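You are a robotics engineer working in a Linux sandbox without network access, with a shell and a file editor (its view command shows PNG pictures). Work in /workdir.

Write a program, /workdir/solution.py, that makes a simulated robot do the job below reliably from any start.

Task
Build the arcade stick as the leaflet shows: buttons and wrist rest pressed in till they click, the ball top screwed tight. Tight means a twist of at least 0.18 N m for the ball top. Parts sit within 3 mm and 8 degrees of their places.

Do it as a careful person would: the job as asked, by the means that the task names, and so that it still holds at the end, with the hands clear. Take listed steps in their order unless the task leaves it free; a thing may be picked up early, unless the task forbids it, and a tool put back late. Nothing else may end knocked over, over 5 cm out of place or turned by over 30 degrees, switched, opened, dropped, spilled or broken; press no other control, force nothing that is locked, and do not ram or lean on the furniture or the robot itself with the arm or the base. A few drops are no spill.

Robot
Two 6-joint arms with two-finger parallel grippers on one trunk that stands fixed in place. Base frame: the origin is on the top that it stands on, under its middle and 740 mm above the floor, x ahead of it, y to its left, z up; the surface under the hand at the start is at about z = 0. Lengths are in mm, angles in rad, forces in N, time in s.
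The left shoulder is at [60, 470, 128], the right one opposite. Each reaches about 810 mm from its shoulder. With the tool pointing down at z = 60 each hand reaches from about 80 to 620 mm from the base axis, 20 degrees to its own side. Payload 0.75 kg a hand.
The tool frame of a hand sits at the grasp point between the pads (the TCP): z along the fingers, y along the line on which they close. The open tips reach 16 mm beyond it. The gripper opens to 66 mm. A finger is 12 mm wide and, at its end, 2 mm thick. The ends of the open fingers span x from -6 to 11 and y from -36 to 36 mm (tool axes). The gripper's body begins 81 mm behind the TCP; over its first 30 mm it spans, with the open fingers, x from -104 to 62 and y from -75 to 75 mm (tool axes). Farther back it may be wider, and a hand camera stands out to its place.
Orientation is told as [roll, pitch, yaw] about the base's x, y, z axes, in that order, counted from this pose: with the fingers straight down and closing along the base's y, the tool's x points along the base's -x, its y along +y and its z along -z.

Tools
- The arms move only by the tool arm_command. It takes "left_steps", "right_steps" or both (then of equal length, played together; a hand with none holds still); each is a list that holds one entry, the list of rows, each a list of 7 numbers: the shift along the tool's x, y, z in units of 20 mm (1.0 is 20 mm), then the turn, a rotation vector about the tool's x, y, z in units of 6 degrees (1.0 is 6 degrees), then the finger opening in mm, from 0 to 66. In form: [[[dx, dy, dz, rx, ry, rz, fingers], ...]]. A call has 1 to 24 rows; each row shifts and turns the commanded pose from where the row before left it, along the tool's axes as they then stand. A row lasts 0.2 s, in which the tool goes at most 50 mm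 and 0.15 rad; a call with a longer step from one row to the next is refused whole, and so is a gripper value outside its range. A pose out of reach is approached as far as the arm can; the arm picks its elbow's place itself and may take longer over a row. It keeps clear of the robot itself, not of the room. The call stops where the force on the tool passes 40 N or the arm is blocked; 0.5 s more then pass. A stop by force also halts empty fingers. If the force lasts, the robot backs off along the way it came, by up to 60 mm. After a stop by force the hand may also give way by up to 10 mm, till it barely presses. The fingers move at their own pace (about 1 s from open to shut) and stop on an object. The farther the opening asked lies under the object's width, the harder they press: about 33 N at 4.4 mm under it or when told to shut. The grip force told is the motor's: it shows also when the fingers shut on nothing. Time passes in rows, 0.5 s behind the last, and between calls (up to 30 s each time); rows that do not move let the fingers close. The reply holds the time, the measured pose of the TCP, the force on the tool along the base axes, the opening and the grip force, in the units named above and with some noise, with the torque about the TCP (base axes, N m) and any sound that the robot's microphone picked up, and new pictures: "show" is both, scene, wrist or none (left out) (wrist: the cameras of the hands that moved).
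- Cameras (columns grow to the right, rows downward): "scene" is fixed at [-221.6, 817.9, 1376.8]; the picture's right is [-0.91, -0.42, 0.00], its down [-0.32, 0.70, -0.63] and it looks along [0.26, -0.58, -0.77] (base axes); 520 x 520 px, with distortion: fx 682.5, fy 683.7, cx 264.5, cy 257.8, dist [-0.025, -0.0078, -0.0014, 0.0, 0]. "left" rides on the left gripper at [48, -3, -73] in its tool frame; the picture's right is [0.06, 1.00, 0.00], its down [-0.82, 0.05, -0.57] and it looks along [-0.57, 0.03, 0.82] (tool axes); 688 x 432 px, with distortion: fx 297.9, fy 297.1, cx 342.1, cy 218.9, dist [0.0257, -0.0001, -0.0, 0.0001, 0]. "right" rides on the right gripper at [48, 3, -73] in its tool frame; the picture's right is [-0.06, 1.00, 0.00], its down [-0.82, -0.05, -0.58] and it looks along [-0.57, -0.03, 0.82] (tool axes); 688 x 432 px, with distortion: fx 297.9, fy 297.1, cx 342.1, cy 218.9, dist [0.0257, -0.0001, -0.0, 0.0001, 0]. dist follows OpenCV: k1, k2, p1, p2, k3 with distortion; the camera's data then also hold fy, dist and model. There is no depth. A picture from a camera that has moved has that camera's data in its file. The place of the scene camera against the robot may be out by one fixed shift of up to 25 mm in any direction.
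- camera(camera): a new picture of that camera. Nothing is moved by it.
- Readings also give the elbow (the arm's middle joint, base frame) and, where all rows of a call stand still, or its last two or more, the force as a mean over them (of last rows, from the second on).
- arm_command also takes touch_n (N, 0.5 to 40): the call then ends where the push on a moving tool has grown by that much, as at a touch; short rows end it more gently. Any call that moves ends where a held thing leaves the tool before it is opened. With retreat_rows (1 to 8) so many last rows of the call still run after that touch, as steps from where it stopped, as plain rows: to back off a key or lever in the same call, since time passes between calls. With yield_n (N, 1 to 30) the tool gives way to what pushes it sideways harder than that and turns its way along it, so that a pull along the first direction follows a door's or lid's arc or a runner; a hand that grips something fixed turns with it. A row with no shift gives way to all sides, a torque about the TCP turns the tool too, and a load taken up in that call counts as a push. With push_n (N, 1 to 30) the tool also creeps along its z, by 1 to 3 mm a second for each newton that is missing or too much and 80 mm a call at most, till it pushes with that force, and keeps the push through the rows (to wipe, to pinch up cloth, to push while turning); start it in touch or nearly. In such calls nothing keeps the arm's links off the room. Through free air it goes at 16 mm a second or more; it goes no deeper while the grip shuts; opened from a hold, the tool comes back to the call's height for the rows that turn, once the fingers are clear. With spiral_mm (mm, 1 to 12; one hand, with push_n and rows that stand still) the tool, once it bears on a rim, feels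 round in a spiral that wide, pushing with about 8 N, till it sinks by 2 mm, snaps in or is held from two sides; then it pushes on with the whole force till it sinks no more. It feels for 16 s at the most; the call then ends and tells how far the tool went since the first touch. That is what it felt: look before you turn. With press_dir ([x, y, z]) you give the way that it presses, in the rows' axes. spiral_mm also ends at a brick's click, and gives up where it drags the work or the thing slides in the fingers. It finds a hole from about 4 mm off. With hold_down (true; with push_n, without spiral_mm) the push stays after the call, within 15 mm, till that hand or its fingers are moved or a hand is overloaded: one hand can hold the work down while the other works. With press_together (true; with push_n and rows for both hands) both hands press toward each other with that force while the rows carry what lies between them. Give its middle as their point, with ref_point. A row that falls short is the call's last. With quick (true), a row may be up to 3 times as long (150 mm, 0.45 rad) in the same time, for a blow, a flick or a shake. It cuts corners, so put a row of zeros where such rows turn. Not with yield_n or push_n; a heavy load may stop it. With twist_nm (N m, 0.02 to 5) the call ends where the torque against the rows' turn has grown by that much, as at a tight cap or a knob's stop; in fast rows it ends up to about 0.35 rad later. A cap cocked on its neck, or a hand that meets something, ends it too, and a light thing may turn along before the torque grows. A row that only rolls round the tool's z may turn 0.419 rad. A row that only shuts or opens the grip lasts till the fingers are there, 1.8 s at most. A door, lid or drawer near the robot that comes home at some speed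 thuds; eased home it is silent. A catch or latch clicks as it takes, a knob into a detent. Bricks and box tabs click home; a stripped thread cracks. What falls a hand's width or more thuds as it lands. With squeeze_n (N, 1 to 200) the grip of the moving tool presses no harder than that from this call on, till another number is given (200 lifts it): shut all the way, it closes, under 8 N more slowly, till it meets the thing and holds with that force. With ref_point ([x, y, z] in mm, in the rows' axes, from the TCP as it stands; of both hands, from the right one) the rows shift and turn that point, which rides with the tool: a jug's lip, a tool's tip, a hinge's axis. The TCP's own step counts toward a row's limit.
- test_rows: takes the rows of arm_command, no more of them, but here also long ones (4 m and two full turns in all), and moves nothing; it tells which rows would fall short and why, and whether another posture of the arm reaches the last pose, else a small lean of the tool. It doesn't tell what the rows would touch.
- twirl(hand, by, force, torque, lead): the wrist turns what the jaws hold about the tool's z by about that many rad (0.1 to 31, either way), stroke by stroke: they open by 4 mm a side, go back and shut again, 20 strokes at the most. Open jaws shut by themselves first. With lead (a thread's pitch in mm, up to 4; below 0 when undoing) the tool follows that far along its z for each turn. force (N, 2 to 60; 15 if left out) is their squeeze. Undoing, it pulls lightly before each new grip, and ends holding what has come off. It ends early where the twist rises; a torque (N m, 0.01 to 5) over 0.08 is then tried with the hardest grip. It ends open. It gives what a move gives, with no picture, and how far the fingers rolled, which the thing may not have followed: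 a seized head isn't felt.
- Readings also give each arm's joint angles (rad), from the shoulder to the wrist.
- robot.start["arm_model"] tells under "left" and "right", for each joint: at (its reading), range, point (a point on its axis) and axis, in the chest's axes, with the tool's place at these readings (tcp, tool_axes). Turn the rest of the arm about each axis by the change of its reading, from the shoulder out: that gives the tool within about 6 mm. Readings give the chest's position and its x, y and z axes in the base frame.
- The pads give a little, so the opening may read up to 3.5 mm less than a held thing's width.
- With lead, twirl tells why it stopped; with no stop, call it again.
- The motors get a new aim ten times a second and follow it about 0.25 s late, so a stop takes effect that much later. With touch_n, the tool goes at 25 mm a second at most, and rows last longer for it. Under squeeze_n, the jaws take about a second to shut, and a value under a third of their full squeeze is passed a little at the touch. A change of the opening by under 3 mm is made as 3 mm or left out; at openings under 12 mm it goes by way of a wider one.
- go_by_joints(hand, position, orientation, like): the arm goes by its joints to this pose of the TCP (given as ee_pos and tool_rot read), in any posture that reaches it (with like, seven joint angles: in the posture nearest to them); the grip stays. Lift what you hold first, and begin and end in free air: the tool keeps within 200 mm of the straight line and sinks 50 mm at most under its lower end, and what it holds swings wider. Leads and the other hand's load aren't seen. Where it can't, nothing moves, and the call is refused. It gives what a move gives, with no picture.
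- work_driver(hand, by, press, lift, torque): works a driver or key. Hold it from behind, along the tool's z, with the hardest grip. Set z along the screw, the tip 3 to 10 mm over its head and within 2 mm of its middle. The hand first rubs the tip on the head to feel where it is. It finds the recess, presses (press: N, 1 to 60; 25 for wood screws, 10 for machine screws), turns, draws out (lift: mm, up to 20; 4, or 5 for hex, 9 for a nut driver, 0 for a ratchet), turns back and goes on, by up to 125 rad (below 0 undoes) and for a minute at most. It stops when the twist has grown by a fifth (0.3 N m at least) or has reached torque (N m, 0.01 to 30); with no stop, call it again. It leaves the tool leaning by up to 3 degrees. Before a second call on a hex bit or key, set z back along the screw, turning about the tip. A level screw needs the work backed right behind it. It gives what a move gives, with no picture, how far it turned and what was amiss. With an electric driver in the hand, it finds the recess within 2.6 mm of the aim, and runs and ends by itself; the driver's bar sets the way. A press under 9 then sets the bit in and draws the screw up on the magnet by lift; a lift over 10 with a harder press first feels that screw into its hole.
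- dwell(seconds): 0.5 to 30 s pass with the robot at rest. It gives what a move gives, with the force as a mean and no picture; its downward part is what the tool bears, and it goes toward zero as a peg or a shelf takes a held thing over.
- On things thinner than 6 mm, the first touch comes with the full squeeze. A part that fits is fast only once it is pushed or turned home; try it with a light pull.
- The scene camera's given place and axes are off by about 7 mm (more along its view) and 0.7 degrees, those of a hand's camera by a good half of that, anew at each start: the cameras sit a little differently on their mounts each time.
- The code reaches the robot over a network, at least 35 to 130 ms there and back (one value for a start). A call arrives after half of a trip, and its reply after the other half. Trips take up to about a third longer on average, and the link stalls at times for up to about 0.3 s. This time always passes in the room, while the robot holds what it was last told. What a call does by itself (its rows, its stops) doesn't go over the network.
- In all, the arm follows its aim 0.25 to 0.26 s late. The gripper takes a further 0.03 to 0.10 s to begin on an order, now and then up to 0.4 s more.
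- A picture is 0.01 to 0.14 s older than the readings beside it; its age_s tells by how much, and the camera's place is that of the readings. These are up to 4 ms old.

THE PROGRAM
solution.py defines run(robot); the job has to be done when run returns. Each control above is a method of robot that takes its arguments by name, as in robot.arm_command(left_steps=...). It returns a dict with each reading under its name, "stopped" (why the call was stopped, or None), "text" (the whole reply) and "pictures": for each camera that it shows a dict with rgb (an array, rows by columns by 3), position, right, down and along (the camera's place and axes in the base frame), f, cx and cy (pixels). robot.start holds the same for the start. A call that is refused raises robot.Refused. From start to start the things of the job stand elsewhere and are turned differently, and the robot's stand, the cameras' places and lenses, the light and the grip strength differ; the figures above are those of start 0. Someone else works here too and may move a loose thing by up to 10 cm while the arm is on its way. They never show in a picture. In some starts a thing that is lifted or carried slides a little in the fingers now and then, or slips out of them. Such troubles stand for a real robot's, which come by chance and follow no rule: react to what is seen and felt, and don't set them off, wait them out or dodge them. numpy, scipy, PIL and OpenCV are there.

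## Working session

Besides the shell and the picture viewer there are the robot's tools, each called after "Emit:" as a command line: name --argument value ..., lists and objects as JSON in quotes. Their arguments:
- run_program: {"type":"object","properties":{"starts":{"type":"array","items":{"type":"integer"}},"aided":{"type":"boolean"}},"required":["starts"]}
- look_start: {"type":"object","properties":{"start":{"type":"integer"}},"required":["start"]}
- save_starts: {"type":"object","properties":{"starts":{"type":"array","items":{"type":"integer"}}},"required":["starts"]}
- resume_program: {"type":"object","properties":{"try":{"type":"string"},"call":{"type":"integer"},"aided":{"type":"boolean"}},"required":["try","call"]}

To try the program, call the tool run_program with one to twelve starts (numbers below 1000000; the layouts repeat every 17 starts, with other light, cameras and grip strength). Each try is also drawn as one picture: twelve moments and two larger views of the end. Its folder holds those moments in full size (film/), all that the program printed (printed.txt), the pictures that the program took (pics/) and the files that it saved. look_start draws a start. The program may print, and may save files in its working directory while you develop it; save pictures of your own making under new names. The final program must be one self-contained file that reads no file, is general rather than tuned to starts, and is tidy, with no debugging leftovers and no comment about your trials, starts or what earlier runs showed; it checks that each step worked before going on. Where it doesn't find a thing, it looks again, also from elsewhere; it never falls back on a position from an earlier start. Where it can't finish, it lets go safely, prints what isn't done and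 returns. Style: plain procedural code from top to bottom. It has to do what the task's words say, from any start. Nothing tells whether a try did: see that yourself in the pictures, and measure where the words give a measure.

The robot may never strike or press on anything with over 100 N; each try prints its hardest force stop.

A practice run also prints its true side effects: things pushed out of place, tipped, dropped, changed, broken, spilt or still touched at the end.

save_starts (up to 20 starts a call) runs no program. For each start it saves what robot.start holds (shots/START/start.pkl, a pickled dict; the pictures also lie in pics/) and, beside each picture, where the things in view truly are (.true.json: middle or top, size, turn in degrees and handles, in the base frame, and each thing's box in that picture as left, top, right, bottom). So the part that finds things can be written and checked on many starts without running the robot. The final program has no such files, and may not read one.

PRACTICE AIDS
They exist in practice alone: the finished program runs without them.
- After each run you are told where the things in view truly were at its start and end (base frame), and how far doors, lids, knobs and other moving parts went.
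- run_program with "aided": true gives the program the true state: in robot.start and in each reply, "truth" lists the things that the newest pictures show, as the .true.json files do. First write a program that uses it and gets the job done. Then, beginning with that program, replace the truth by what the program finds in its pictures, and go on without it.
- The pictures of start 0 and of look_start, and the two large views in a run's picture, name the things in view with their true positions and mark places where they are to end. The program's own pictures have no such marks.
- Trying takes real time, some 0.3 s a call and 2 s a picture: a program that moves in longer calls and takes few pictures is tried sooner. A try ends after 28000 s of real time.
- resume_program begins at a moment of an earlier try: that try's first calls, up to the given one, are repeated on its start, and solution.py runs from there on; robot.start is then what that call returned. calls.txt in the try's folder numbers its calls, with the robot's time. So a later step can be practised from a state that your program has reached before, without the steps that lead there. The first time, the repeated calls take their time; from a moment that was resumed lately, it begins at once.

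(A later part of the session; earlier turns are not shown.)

```bash
cd /workdir && ls && wc -l dev/src/*.py && ls dev runs
```

```text
dev
pics
runs
shots
solution.py
start0
   98 dev/src/10_geometry.py
  213 dev/src/20_arm.py
  162 dev/src/30_camera.py
  171 dev/src/40_case.py
  343 dev/src/50_parts.py
  125 dev/src/55_room.py
  190 dev/src/60_survey.py
  244 dev/src/70_handle.py
   57 dev/src/75_ball.py
  182 dev/src/80_build.py
   16 dev/src/85_screw.py
    5 dev/src/90_run.py
 1806 total
dev:
base.py
build.sh
cal1.py
cal2.py
cal3.py
cal4.py
cal5.py
cal6.py
cal7.py
cal8.py
h_rec.py
h_survey.py
h_x.py
h_y.py
lib.py
mont.py
src
t1.py
t2.py
t3.py
t4.py
t5.py
t6.py
t7.py
t_find.py

runs:
002_start1
003_start3
005_start9
006_start1
006_start12
007_start1
008_start1
009_start0
010_start0
010_start4
011_start0
011_start4
012_start1
012_start12
012_start13
012_start14
012_start2
012_start3
012_start5
012_start7
012_start8
012_start9
013_start3
014_start3
015_start1
016_start1
017_start1
018_start3
019_start3
```

```bash
cd /workdir && cat dev/src/00*.py dev/src/10_geometry.py dev/src/20_arm.py 2>/dev/null
```

```text
"""Builds the arcade stick as its leaflet shows.

The arms' readings are degrees off, so both arms are first calibrated against the case with their
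hand cameras. Each part is then found, taken, measured in the fingers, set in its place and checked.
Lengths are in mm and angles in rad. Poses are 4 x 4 matrices in the base frame unless named otherwise.
"""
from itertools import product

import cv2
import numpy as np
from scipy.ndimage import map_coordinates
from scipy.optimize import least_squares
from scipy.spatial.transform import Rotation

UP = np.array([0.0, 0.0, 1.0])
TOOL_DOWN = np.diag([-1.0, 1.0, -1.0])


class Unfinished(Exception):
    """A step of the job that cannot be done."""


# ---------------------------------------------------------------- geometry

def turn(vector):
    return cv2.Rodrigues(np.asarray(vector, float))[0]


def turn_vector(matrix):
    return Rotation.from_matrix(matrix).as_rotvec()


def pose(position=(0, 0, 0), axes=np.eye(3)):
    result = np.eye(4)
    result[:3, :3], result[:3, 3] = axes, position
    return result


def inverse(frame):
    return pose(-frame[:3, :3].T @ frame[:3, 3], frame[:3, :3].T)


def carry(frame, points):
    """Points given in a frame, told in its parent."""
    return np.asarray(points, float) @ frame[:3, :3].T + frame[:3, 3]


def shifted(frame, by):
    return pose(by) @ frame


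def nudged(frame, change):
    """The frame shifted by change[:3] and turned about its origin by change[3:] degrees."""
    return pose(frame[:3, 3] + change[:3], turn(np.radians(change[3:])) @ frame[:3, :3])


def flat_pose(x, y, z, yaw):
    return pose((x, y, z), turn(UP * yaw))


def yaw_of(frame):
    return np.arctan2(frame[1, 0], frame[0, 0])


def tool_axes(yaw, pitch=0.0, roll=0.0):
    return Rotation.from_euler("xyz", [roll, pitch, yaw]).as_matrix() @ TOOL_DOWN


def unit(vectors):
    return vectors / (np.linalg.norm(vectors, axis=-1, keepdims=True) + 1e-12)


def square(columns):
    left, _, right = np.linalg.svd(np.column_stack(columns))
    return left @ right


def turn_onto(start, end):
    """The shortest turn that takes one direction to another."""
    axis = np.cross(start, end)
    if np.linalg.norm(axis) < 1e-9:
        axis = np.cross(start, np.eye(3)[np.argmin(np.abs(start))])
    return turn(unit(axis) * angle_between(start, end))


def angle_between(one, other):
    return np.arccos(np.clip(unit(one) @ unit(other), -1, 1))


def wrapped(angle):
    return (angle + np.pi) % (2 * np.pi) - np.pi


def spokes(count):
    angles = np.arange(count) * 2 * np.pi / count
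    return np.column_stack([np.cos(angles), np.sin(angles), np.zeros(count)])


# ---------------------------------------------------------------- arms

JOINTS = [0, 1, 3, 4, 5, 6]
LINK, WRIST = 303.0, 200.0
REACH = 584.0
TRAVEL_HEIGHT = 150.0
OPEN = 66.0


def make_arm(robot, name):
    start = robot.start
    model, picture = start["arm_model"][name], start["pictures"][name]
    chest = np.array(start["chest position"], float)
    arm = {
        "robot": robot, "name": name, "grip": OPEN, "heard": [], "adrift": True, "lens": picture,
        "offsets": np.zeros(6), "gains": np.ones(3), "elbow limit": 505.0 if name == "right" else 540.0,
        "axes": unit(np.array(model["axis"], float)[JOINTS]),
        "points": np.array(model["point"], float)[JOINTS] + chest,
        "at": np.array(model["at"], float)[JOINTS],
        "range": np.array(model["range"], float)[JOINTS],
        "home": pose(model["tcp"] + chest, square(model["tool_axes"])),
        # How far the command leads each joint as it moves down (row 0) and up (row 1) its range.
        "lead": np.array([[-2, -20, -15, -3, -3, 0], [2, -3, -1, 2, 4, 5]]) / 1000,
    }
    take_reading(arm, start)
    camera = pose(picture["position"], square([picture["right"], picture["down"], picture["along"]]))
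    arm["given_mount"] = arm["mount"] = inverse(arm["read"]) @ camera
    arm["aim"] = arm["joints"] + arm["lead"].mean(axis=0)
    return arm


def forward(arm, joints):
    """The tool's pose at these joint angles, and its Jacobian."""
    frame, axes, points = np.eye(4), np.empty((6, 3)), np.empty((6, 3))
    for i, (axis, point) in enumerate(zip(arm["axes"], arm["points"])):
        axes[i], points[i] = frame[:3, :3] @ axis, carry(frame, point)
        spin = turn(axis * (joints[i] - arm["at"][i]))
        frame = frame @ pose(point - spin @ point, spin)
    frame = frame @ arm["home"]
    return frame, np.vstack([np.cross(axes, frame[:3, 3] - points).T, axes.T])


def solve_joints(arm, goal, joints):
    joints = np.array(joints, float)
    for _ in range(25):
        frame, jacobian = forward(arm, joints)
        miss = np.r_[goal[:3, 3] - frame[:3, 3], turn_vector(goal[:3, :3] @ frame[:3, :3].T)]
        step = np.linalg.lstsq(jacobian, miss, rcond=None)[0]
        joints += step * min(1.0, 0.5 / (np.abs(step).max() + 1e-12))
        if np.abs(step).max() < 1e-5:
            return joints
    return None


def wrist_reach(arm, frame):
    """The way from the shoulder to the wrist."""
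    return frame[:3, 3] - WRIST * frame[:3, 2] - arm["points"][1]


def elbow_room(arm, frame):
    """How much farther the elbow, which folds back as the hand comes near, may go toward the wall."""
    reach = wrist_reach(arm, frame)
    rise = np.arctan2(reach[2], np.hypot(*reach[:2])) + np.arccos(min(np.linalg.norm(reach) / (2 * LINK), 1))
    return arm["elbow limit"] - abs(arm["points"][1][1] + LINK * np.cos(rise) * unit(reach[:2])[1])


def posture(arm, goal):
    """The joint readings that put the tool truly at a pose, or None where it is out of reach."""
    reach = wrist_reach(arm, goal)
    if np.linalg.norm(reach) > REACH or np.hypot(*reach[:2]) < 100 or elbow_room(arm, goal) < 0:
        return None
    side = arm["axes"][0][2]
    heading = np.arctan2(reach[1], reach[0])
    yaw = np.arctan2(-goal[0, 1], goal[1, 1])
    joints = solve_joints(arm, goal, [side * heading, 0.2, 1.5, 0.0, 1.4, side * wrapped(heading - yaw)])
    if joints is None:
        return None
    joints = wrapped(joints - arm["offsets"])
    inside = (joints > arm["range"][:, 0] + 0.15) & (joints < arm["range"][:, 1] - 0.15)
    return joints if inside.all() and joints[4] > 0.2 and abs(joints[3]) < 1.7 else None


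def take_reading(arm, reply):
    name = arm["name"]
    roll, pitch, yaw = reply[name + "_tool_rot"]
    arm["read"] = pose(reply[name + "_ee_pos"], tool_axes(yaw, pitch, roll))
    rough = np.array(reply[name + "_joint angles"], float)[JOINTS]
    fine = solve_joints(arm, arm["read"], rough)
    arm["joints"] = fine if fine is not None and np.abs(fine - rough).max() < 0.02 else rough
    arm["width"] = reply[name + "_width"]
    arm["force"] = np.array(reply.get(name + "_mean force", reply[name + "_wrist_force"]), float)
    arm["reply"] = reply
    arm["heard"] += [line for line in reply.get("text", "").splitlines() if line.startswith("heard")]


def tool_pose(arm):
    """Where the tool truly is."""
    return forward(arm, arm["joints"] + arm["offsets"])[0]


def off_by(arm, goal):
    return np.linalg.norm(tool_pose(arm)[:3, 3] - goal[:3, 3])


def rows_along(frames, grip):
    rows = []
    for before, after in zip(frames, frames[1:]):
        step = inverse(before) @ after
        rows.append([*step[:3, 3] / 20, *np.degrees(turn_vector(step[:3, :3])) / 6, grip])
    return [[float(value) for value in row] for row in rows]


def path_between(arm, start, end, stride):
    """Poses from one set of joint angles to another: straight but for the elbow's sake, never round a joint's stop."""
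    first, last = forward(arm, start)[0][:3, 3], forward(arm, end)[0][:3, 3]
    count = int(max(1, np.ceil(np.linalg.norm(last - first) / stride)))
    while True:
        frames = [pose(first + share * (last - first), forward(arm, start + share * (end - start))[0][:3, :3])
                  for share in np.linspace(0, 1, count + 1)]
        least = min(0.0, elbow_room(arm, frames[0]), elbow_room(arm, frames[-1])) - 2
        for frame in frames:
            while elbow_room(arm, frame) < least and np.linalg.norm(wrist_reach(arm, frame)) < REACH - 100:
                frame[:2, 3] += 3 * unit(wrist_reach(arm, frame)[:2])
        steps = [np.linalg.norm((a - b)[:3, 3]) for a, b in zip(frames, frames[1:])]
        turns = [np.linalg.norm(turn_vector(a[:3, :3].T @ b[:3, :3])) for a, b in zip(frames, frames[1:])]
        if max(turns) < 0.14 and max(steps) < 48:
            return frames
        count = max(count + 1, int(count * max(turns) / 0.14))


def send(arm, rows, **options):
    """Plays rows; tells whether they all ran."""
    for first in range(0, len(rows), 24):
        reply = arm["robot"].arm_command(**{arm["name"] + "_steps": [rows[first:first + 24]]}, **options)
        take_reading(arm, reply)
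        if reply["stopped"] or "approached as far as" in reply["text"]:
            arm["aim"], arm["adrift"] = arm["joints"].copy(), True
            return False
    return True


def still_rows(arm, count):
    return [[0.0] * 6 + [float(arm["grip"])] for _ in range(count)]


def aim_for(arm, goal):
    """The joint command that brings each joint to rest at its goal against its friction."""
    gap, lead = goal - arm["joints"], arm["aim"] - arm["joints"]
    down, up = arm["lead"]
    near = np.abs(gap) < 0.012
    lead = np.where(gap > 0, np.where(near, np.maximum(lead, up), up), np.where(near, np.minimum(lead, down), down))
    return np.where(np.abs(gap) < 0.0008, arm["aim"], goal + lead)


def move(arm, goal, stride=40.0, free=True, **options):
    """Takes the tool straight to a true pose; tells whether nothing stopped it. Free moves teach the friction."""
    joints = posture(arm, goal)
    if joints is None:
        return False
    before, aim = arm["joints"], aim_for(arm, joints)
    rows = rows_along(path_between(arm, arm["aim"], aim, stride), arm["grip"])
    arm["aim"] = aim
    if not send(arm, rows + still_rows(arm, 1), **options):
        return False
    for i, moved in enumerate(arm["joints"] - before):
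        if free and not arm["adrift"] and abs(moved) > 0.003:
            way = int(moved > 0)
            error = np.clip(aim[i] - arm["joints"][i] - arm["lead"][way, i], -0.015, 0.015)
            arm["lead"][:, i] += 0.45 * error
            arm["lead"][way, i] += 0.1 * error * (abs(moved) < 0.1)
            arm["lead"][1, i] = max(arm["lead"][1, i], arm["lead"][0, i] + 0.002)
    return True


def renew_aim(arm):
    """Makes the commanded pose known again after a call that left it open. Only in free air."""
    aim = arm["joints"] + arm["lead"].mean(axis=0)
    frame = forward(arm, aim)[0]
    angles = Rotation.from_matrix(frame[:3, :3] @ TOOL_DOWN).as_euler("xyz")
    try:
        take_reading(arm, arm["robot"].go_by_joints(
            hand=arm["name"], position=frame[:3, 3].tolist(), orientation=angles.tolist(),
            like=np.insert(aim, 2, 0.0).tolist()))
    except arm["robot"].Refused:
        return
    arm["aim"], arm["adrift"] = aim, False


def set_grip(arm, opening, **options):
    arm["grip"] = float(np.clip(opening, 0, OPEN))
    send(arm, still_rows(arm, 3), **options)


def settle(arm, goal, within=0.4, stride=20.0):
    """Takes the tool to a pose and corrects it until it is that near; tells whether nothing was in the way."""
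    for _ in range(7):
        if not move(arm, goal, stride) or np.linalg.norm(arm["force"]) > 20:
            return False
        if off_by(arm, goal) < within:
            return True
    return off_by(arm, goal) < 2.5


def withdraw(arm, by):
    """Moves the hand off what it may touch, and makes its commanded pose known again."""
    for share in (1.0, 0.6, 0.3):
        if posture(arm, shifted(tool_pose(arm), share * by)) is not None:
            move(arm, shifted(tool_pose(arm), share * by), 8.0)
            break
    if arm["adrift"]:
        renew_aim(arm)
```

```bash
cd /workdir && cat dev/src/30_camera.py dev/src/40_case.py
```

```text
# ---------------------------------------------------------------- pictures

# Corners of one finger in the tool frame, y counted outward from the inner face of its tip.
TIP_FRONT, TIP_REAR, TIP_OUTER = (8.1, 0.0, 15.8), (-1.5, 0.0, 15.8), (8.1, 2.7, 15.8)
FINGER_FRONT, FINGER_REAR = (15.65, 17.0, -20.0), (-17.6, 4.4, -30.0)
# Level maps of the table.
MAP_CELL, MAP_CORNER, MAP_SHAPE = 3.0, np.array([-150.0, -720.0]), (400, 300)
MAP_SPOTS = np.stack([*np.mgrid[:MAP_SHAPE[0], :MAP_SHAPE[1]][::-1] * MAP_CELL + MAP_CORNER[:, None, None],
                      np.zeros(MAP_SHAPE)], axis=-1)


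def make_view(arm, picture):
    return {"arm": arm, "picture": picture, "joints": arm["joints"], "width": arm["width"], "layers": {},
            "tool": tool_pose(arm), "camera": tool_pose(arm) @ arm["mount"], "mount": arm["mount"]}


def look(arm):
    reply = arm["robot"].camera(camera=arm["name"])
    return make_view(arm, reply["pictures"][arm["name"]])


def project(view, points, camera=None):
    picture = view["picture"]
    camera = view["camera"] if camera is None else camera
    local = (np.reshape(points, (-1, 3)) - camera[:3, 3]) @ camera[:3, :3]
    x, y = (local[:, :2] / np.maximum(local[:, 2:], 1e-3)).T
    k1, k2, p1, p2 = picture["dist"][:4]
    r2 = np.minimum(x * x + y * y, 4.0)
    scale = 1 + k1 * r2 + k2 * r2 * r2
    pixels = np.column_stack([(x * scale + 2 * p1 * x * y + p2 * r2) * picture["f"] + picture["cx"],
                              (y * scale + 2 * p2 * x * y + p1 * r2) * picture["fy"] + picture["cy"]])
    pixels[local[:, 2] < 1] = -1e4
    return np.clip(pixels, -1e4, 1e4)


def rays(view, pixels):
    picture = view["picture"]
    lens = np.array([[picture["f"], 0, picture["cx"]], [0, picture["fy"], picture["cy"]], [0, 0, 1]])
    flat = cv2.undistortPoints(np.reshape(pixels, (-1, 1, 2)).astype(float), lens, np.array(picture["dist"], float))
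    return unit(np.column_stack([flat[:, 0], np.ones(len(flat))])) @ view["camera"][:3, :3].T


def at_height(view, pixels, height):
    """Where the rays through these pixels meet a level plane."""
    ways, eye = rays(view, pixels), view["camera"][:3, 3]
    return eye + ways * ((height - eye[2]) / np.minimum(ways[:, 2], -0.02))[:, None]


def finger_edges(width):
    """Points on the fingers' outline in the tool frame, each edge's direction, and its side."""
    points, tangents = [], []
    for side in (1, -1):
        for start, end, count, sense in ((TIP_OUTER, FINGER_FRONT, 14, 1), (TIP_REAR, FINGER_REAR, 14, -1),
                                         (TIP_FRONT, TIP_REAR, 4, -1)):
            start, end = (np.add(corner, (0, width / 2, 0)) * (1, side, 1) for corner in (start, end))
            points.append(start + np.linspace(0.15, 0.85, count)[:, None] * (end - start))
            tangents.append(np.tile(unit(end - start) * sense * side, (count, 1)))
    return np.vstack(points), np.vstack(tangents)


def clear_of_fingers(view, margin=3):
    """Mask of the pixels that the fingers do not cover."""
    mask = np.ones(view["picture"]["rgb"].shape[:2], np.uint8)
    front, rear = np.subtract(FINGER_FRONT, TIP_OUTER), np.subtract(FINGER_REAR, TIP_REAR)
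    blade = [TIP_FRONT, TIP_REAR, TIP_REAR + 2.0 * rear, (10, 60, -66), TIP_OUTER + 2.2 * front, TIP_OUTER]
    knuckle = [(26 + 9.5 * x, y, -59 + 10.5 * z) for x, z, _ in spokes(12) for y in (5, 27)]
    for side in (1, -1):
        for corners in (blade, knuckle):
            points = (np.array(corners, float) + (0, view["width"] / 2, 0)) * (1, side, 1)
            pixels = project(view, points, view["mount"])
            hull = cv2.convexHull(np.round(pixels[pixels[:, 0] > -1e4]).astype(np.int32))
            cv2.fillConvexPoly(mask, hull, 0)
    return cv2.erode(mask, np.ones((2 * margin + 1,) * 2, np.uint8)) > 0


def inside(mask, pixels, border=2):
    columns, rows = np.round(pixels).astype(int).T
    within = (columns >= border) & (rows >= border) & (columns < mask.shape[1] - border) & (rows < mask.shape[0] - border)
    return within & mask[np.where(within, rows, 0), np.where(within, columns, 0)]


def colours(view):
    """The picture, lightly smoothed, with the camera's colour cast taken out."""
    return cv2.GaussianBlur(view["picture"]["rgb"].astype(np.float32), (0, 0), 0.7) * view["arm"]["gains"].astype(np.float32)


def sample(image, pixels):
    return map_coordinates(image, [pixels[..., 1], pixels[..., 0]], order=1, mode="nearest")


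def edge_normals(view, points, tangents, camera=None):
    """Pixels of edge points and the unit normals there, to the left of each tangent in the picture."""
    pixels = project(view, points, camera)
    along = unit(project(view, points + 0.3 * tangents, camera) - pixels)
    return pixels, np.column_stack([along[:, 1], -along[:, 0]])


def rises(image, pixels, normals, offsets):
    """How steeply an image rises along each normal at each of the offsets."""
    spots = pixels[:, None] + normals[:, None] * np.broadcast_to(offsets, (len(pixels), np.shape(offsets)[-1]))[..., None]
    return sample(image, spots + 0.8 * normals[:, None]) - sample(image, spots - 0.8 * normals[:, None])


def peaks(strength, offsets):
    """For each row of strengths the offset of its best peak, near peaks preferred, and its height."""
    rows, last = np.arange(len(strength)), len(offsets) - 2
    best = np.argmax(strength * np.exp(-0.8 * (offsets / offsets[-1]) ** 2), axis=1)
    for _ in range(3):
        best = np.clip(best, 1, last)
        best += np.argmax([strength[rows, best + step] for step in (-1, 0, 1)], axis=0) - 1
    real = (best >= 1) & (best <= last)
    best = np.clip(best, 1, last)
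    before, top, after = (strength[rows, best + step] for step in (-1, 0, 1))
    shift = np.clip(0.5 * (before - after) / np.minimum(before - 2 * top + after, -1e-9), -1, 1)
    return offsets[best] + shift * (offsets[1] - offsets[0]), np.where(real, top, 0.0)


def misses(view, edges, camera=None, frame=None):
    """Distances in pixels from model points to the picture's edges that were matched to them."""
    points, found, normals = edges
    points = points if frame is None else carry(frame, points)
    return ((project(view, points, camera) - found) * normals).sum(axis=1)


def joined(edges, more):
    return tuple(np.vstack(pair) for pair in zip(edges, more))


def robust_fit(errors, priors, start, scale):
    """Least squares that outliers among the errors do not sway."""
    values = np.array(start, float)
    for _ in range(4):
        error = errors(values)
        weights = np.r_[1 / np.sqrt(1 + (error / scale) ** 2), np.ones(len(priors(values)))]
        now = np.r_[error, priors(values)]
        slopes = np.column_stack([(np.r_[errors(values + step), priors(values + step)] - now) / 0.01
                                  for step in 0.01 * np.eye(len(values))])
        values -= np.linalg.lstsq(slopes * weights[:, None], now * weights, rcond=None)[0]
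    return values


def level_map(view, image, height):
    """An image laid out on a level plane, rows along y and columns along x, and where it is known."""
    pixels = project(view, MAP_SPOTS + height * UP)
    known = inside(clear_of_fingers(view, 6), pixels).reshape(MAP_SHAPE)
    pixels = pixels.reshape(*MAP_SHAPE, 2).astype(np.float32)
    return cv2.remap(image, pixels[..., 0], pixels[..., 1], cv2.INTER_LINEAR), known


def best_placement(maps, templates, size, yaws):
    """The score and the level pose at which templates, given by along and across, match level maps best."""
    half = int(size / MAP_CELL)
    ys, xs = np.mgrid[-half:half + 1, -half:half + 1] * MAP_CELL
    best = (-np.inf, None)
    for yaw in np.radians(yaws):
        layouts = templates(xs * np.cos(yaw) + ys * np.sin(yaw), ys * np.cos(yaw) - xs * np.sin(yaw))
        score = sum(cv2.filter2D(np.float32(image), -1, np.float32(layout), borderType=cv2.BORDER_CONSTANT)
                    for image, layout in zip(maps, layouts))
        _, top, _, (column, row) = cv2.minMaxLoc(score)
        if top > best[0]:
            best = (top, flat_pose(*MAP_SPOTS[row, column], yaw))
    return best
# ---------------------------------------------------------------- the case

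# The case's frame lies in the middle of its top, x along its length with the lever on the left.
CASE_TOP = 50.0
CASE_HALF = np.array([130.0, 90.0])
BOX_CORNERS = np.array([(-1, -1, 0), (1, -1, 0), (1, 1, 0), (-1, 1, 0)]) * np.r_[CASE_HALF, 0]
LEVER = np.array([-78.0, 8.0, 0.0])
SHAFT_HEIGHT = 37.0
RECESS = np.array([0.0, -66.0, 0.0])
# The leaflet's buttons in its order: colour, place and radius of the hole.
BUTTONS = [("white", (-45, 67), 12), ("green", (-8, 67), 12),
           ("blue", (20, 16), 15), ("yellow", (54, 30), 15), ("red", (91, 30), 15),
           ("red", (14, -22), 15), ("blue", (49, -8), 15), ("yellow", (86, -8), 15)]


def case_edges():
    """Edges on the case's top: points, directions to their brighter side, and what they belong to."""
    points, normals, names = [], [], []

    def circle(name, centre, radius, count, sense):
        points.append(np.r_[centre[:2], 0] + radius * spokes(count))
        normals.append(sense * spokes(count))
        names.extend([name] * count)

    def outline(name, corners, spacing, sense, trim):
        for start, end in zip(corners, np.roll(corners, -1, axis=0)):
            count = max(2, int(np.linalg.norm(end - start) / spacing))
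            points.append(start + np.linspace(trim, 1 - trim, count)[:, None] * (end - start))
            normals.append(np.tile(sense * np.cross(unit(end - start), UP), (count, 1)))
            names.extend([name] * count)

    corners = np.array([(-1, -1, 0), (1, -1, 0), (1, 1, 0), (-1, 1, 0)], float)
    for index, (_, place, radius) in enumerate(BUTTONS):
        circle(f"hole {index}", place, radius - 0.22, 24, 1)
    circle("ring", LEVER, 38.8, 48, 1)
    circle("ring", LEVER, 40.9, 48, -1)
    for way in spokes(8):
        across = 4 * np.cross(UP, way)
        outline("mark", LEVER + np.array([27.4 * way - across, 36.4 * way, 27.4 * way + across]), 9, -1, 0.35)
    for corner in corners:
        circle("mark", corner * (119.2, 79.2, 0), 2.95, 6, -1)
    outline("recess", RECESS + corners * (99.9, 14.95, 0), 6, 1, 0.06)
    outline("rim", corners * np.r_[CASE_HALF, 0], 8, 1, 0.09)
    return np.vstack(points), np.vstack(normals), np.array(names)


def fit_case(view, case, searches, parts=()):
    """Fits the case's edges from a guess of its pose; gives the pose, the matched edges and their share."""
    image = colours(view)
    shade, orange = np.sqrt(image.mean(axis=2)) / 4, (image[..., 0] - image[..., 2]) / 80
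    in_sight = clear_of_fingers(view) & ~cover(view, [(part["kind"], view["tool"] @ part["hold"])
                                                     for part in parts if part["hold"] is not None])
    built = [part for part in parts if part["built"]]
    clear = in_sight & ~cover(view, [(part["kind"], case @ pose(part["seat"])) for part in built])
    caps = [part for part in built if part["kind"] in GROOVES
            and np.linalg.norm(carry(case, part["seat"]) - view["camera"][:3, 3]) < 190]
    points, bright, names = case_edges()
    eye = carry(inverse(case), view["camera"][:3, 3])
    usable = ~((names == "rim") & (((eye - points) * bright).sum(axis=1) > 0))
    points, bright, names = points[usable], bright[usable], names[usable]
    pivot = pose(carry(inverse(case), view["tool"][:3, 3]) * (1, 1, 0))
    guess, change = case @ pivot, np.zeros(6)

    def placed(values):
        return nudged(guess, values) @ inverse(pivot)

    for search in searches:
        case = placed(change)
        pixels, normals = edge_normals(view, carry(case, points), np.cross(bright, UP) @ case[:3, :3].T)
        offsets = np.arange(-search, search + 0.1, 0.5)
        strength = np.where((names == "ring")[:, None], rises(orange, pixels, normals, offsets),
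                            rises(shade, pixels, normals, offsets))
        offset, height = peaks(strength, offsets)
        shown = inside(clear, pixels)
        good = shown & (height > 0.05)
        edges, count = (points[good], (pixels + normals * offset[:, None])[good], normals[good]), shown.sum()
        for cap in caps:
            (spots, found, across), more = match_groove(view, cap["kind"], case @ pose(cap["seat"]), offsets, in_sight)
            edges, count = joined(edges, (spots + cap["seat"], found, across)), count + more
        change = robust_fit(lambda values: misses(view, edges, frame=placed(values)),
                            lambda values: values * (0.1 if search > 4 else 0.3), change, max(search / 6, 0.35))
    close = np.abs(misses(view, edges, frame=placed(change))) < 0.8
    return placed(change), tuple(part[close] for part in edges), close.sum() / max(count, 1)


def guess_case(views):
    """A rough pose of the case: a dark slab with an orange ring, sought in the views laid out level."""
    dark, ring = np.zeros((2, *MAP_SHAPE), np.float32)
    for view in views:
        image, known = level_map(view, colours(view), CASE_TOP)
        red, green, blue = image.transpose(2, 0, 1) + 4
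        dark += known * np.where(blue > 0.88 * red, np.where(green < 170, 1.0, 0.0), -1.0)
        thin = cv2.morphologyEx((red - green) / (red + green), cv2.MORPH_TOPHAT, np.ones((4, 4), np.uint8))
        ring += known * np.clip(thin - 0.04, 0, 0.1) * 10

    def slab_and_ring(along, across):
        beyond = np.maximum(np.abs(along) - CASE_HALF[0], np.abs(across) - CASE_HALF[1])
        return [np.where(beyond < 0, 1.0, np.where(beyond < 25, -1.0, 0.0)),
                6 * np.exp(-0.5 * ((np.hypot(along - LEVER[0], across - LEVER[1]) - 40) / 12) ** 2)]

    return shifted(best_placement([dark, ring], slab_and_ring, 195, range(0, 360, 4))[1], CASE_TOP * UP)


def seek_case(view, case, parts=()):
    """Fits the case where its guessed pose or the camera's may be far out; None if it is not seen."""
    tool = pose(view["tool"][:3, 3])
    tries = [np.zeros(6)] + [sign * step for step in np.diag([14, 14, 0, 4, 4, 6])[[0, 1, 3, 4, 5]] for sign in (1, -1)]
    for change in tries:
        fit = fit_case(view, nudged(tool, change) @ inverse(tool) @ case, (24, 18, 12, 8, 5, 3, 2, 2), parts)
        if fit[2] > 0.6 and len(fit[1][0]) > 130:
            return fit
    return None


def find_finger_edges(view, search):
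    points, tangents = finger_edges(view["width"])
    pixels, normals = edge_normals(view, points, tangents, view["mount"])
    offsets = np.arange(-search, search + 0.1, 0.5)
    offset, height = peaks(rises(np.sqrt(colours(view).mean(axis=2)) / 4, pixels, normals, offsets), offsets)
    good = (height > 0.3) & inside(np.ones(view["picture"]["rgb"].shape[:2], bool), pixels)
    return points[good], (pixels + normals * offset[:, None])[good], normals[good]


def renew_views(views):
    for view in views:
        view["mount"] = view["arm"]["mount"]
        view["tool"] = forward(view["arm"], view["joints"] + view["arm"]["offsets"])[0]
        view["camera"] = view["tool"] @ view["mount"]


def calibrate_mount(arm, views):
    """Finds where the camera sits on the hand from the fingers' outline."""
    shift = np.zeros(3)
    for search in (36, 24, 14, 8, 4, 2):
        for view in views:
            view["fingers"] = find_finger_edges(view, search)
        shift = robust_fit(lambda by: np.concatenate([misses(view, view["fingers"], shifted(arm["given_mount"], by))
                                                      for view in views]),
                           lambda by: by / 2, shift, max(search / 5, 0.4))
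        arm["mount"] = shifted(arm["given_mount"], shift)
        renew_views(views)


def calibrate(arms, views, case):
    """Finds the joints' offsets, the cameras' mounts and the case's pose that explain all matched edges."""
    def unpack(values):
        mounts = {arm["name"]: (np.radians(part[:6]), nudged(arm["given_mount"], part[6:]))
                  for arm, part in zip(arms, values[3:].reshape(-1, 12))}
        return flat_pose(values[0], values[1], CASE_TOP, np.radians(values[2])), mounts

    def errors(values):
        frame, mounts = unpack(values)
        result = [values[3:] / np.tile([3, 1.5, 1.5, 3, 3, 3, 4, 4, 4, 0.3, 0.3, 0.3], len(arms))]
        for view in views:
            offsets, mount = mounts[view["arm"]["name"]]
            result.append(misses(view, view["fingers"], mount) / 2)
            if "edges" in view:
                camera = forward(view["arm"], view["joints"] + offsets)[0] @ mount
                result.append(misses(view, view["edges"], camera, frame) / 2.5)
        return np.concatenate(result)

    start = [case[0, 3], case[1, 3], np.degrees(yaw_of(case))]
    for arm in arms:
        start += [*np.degrees(arm["offsets"]), *(arm["mount"] - arm["given_mount"])[:3, 3], 0, 0, 0]
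    case, mounts = unpack(least_squares(errors, start, loss="soft_l1", f_scale=0.5, max_nfev=30).x)
    for arm in arms:
        arm["offsets"], arm["mount"] = mounts[arm["name"]]
    renew_views(views)
    return case
```

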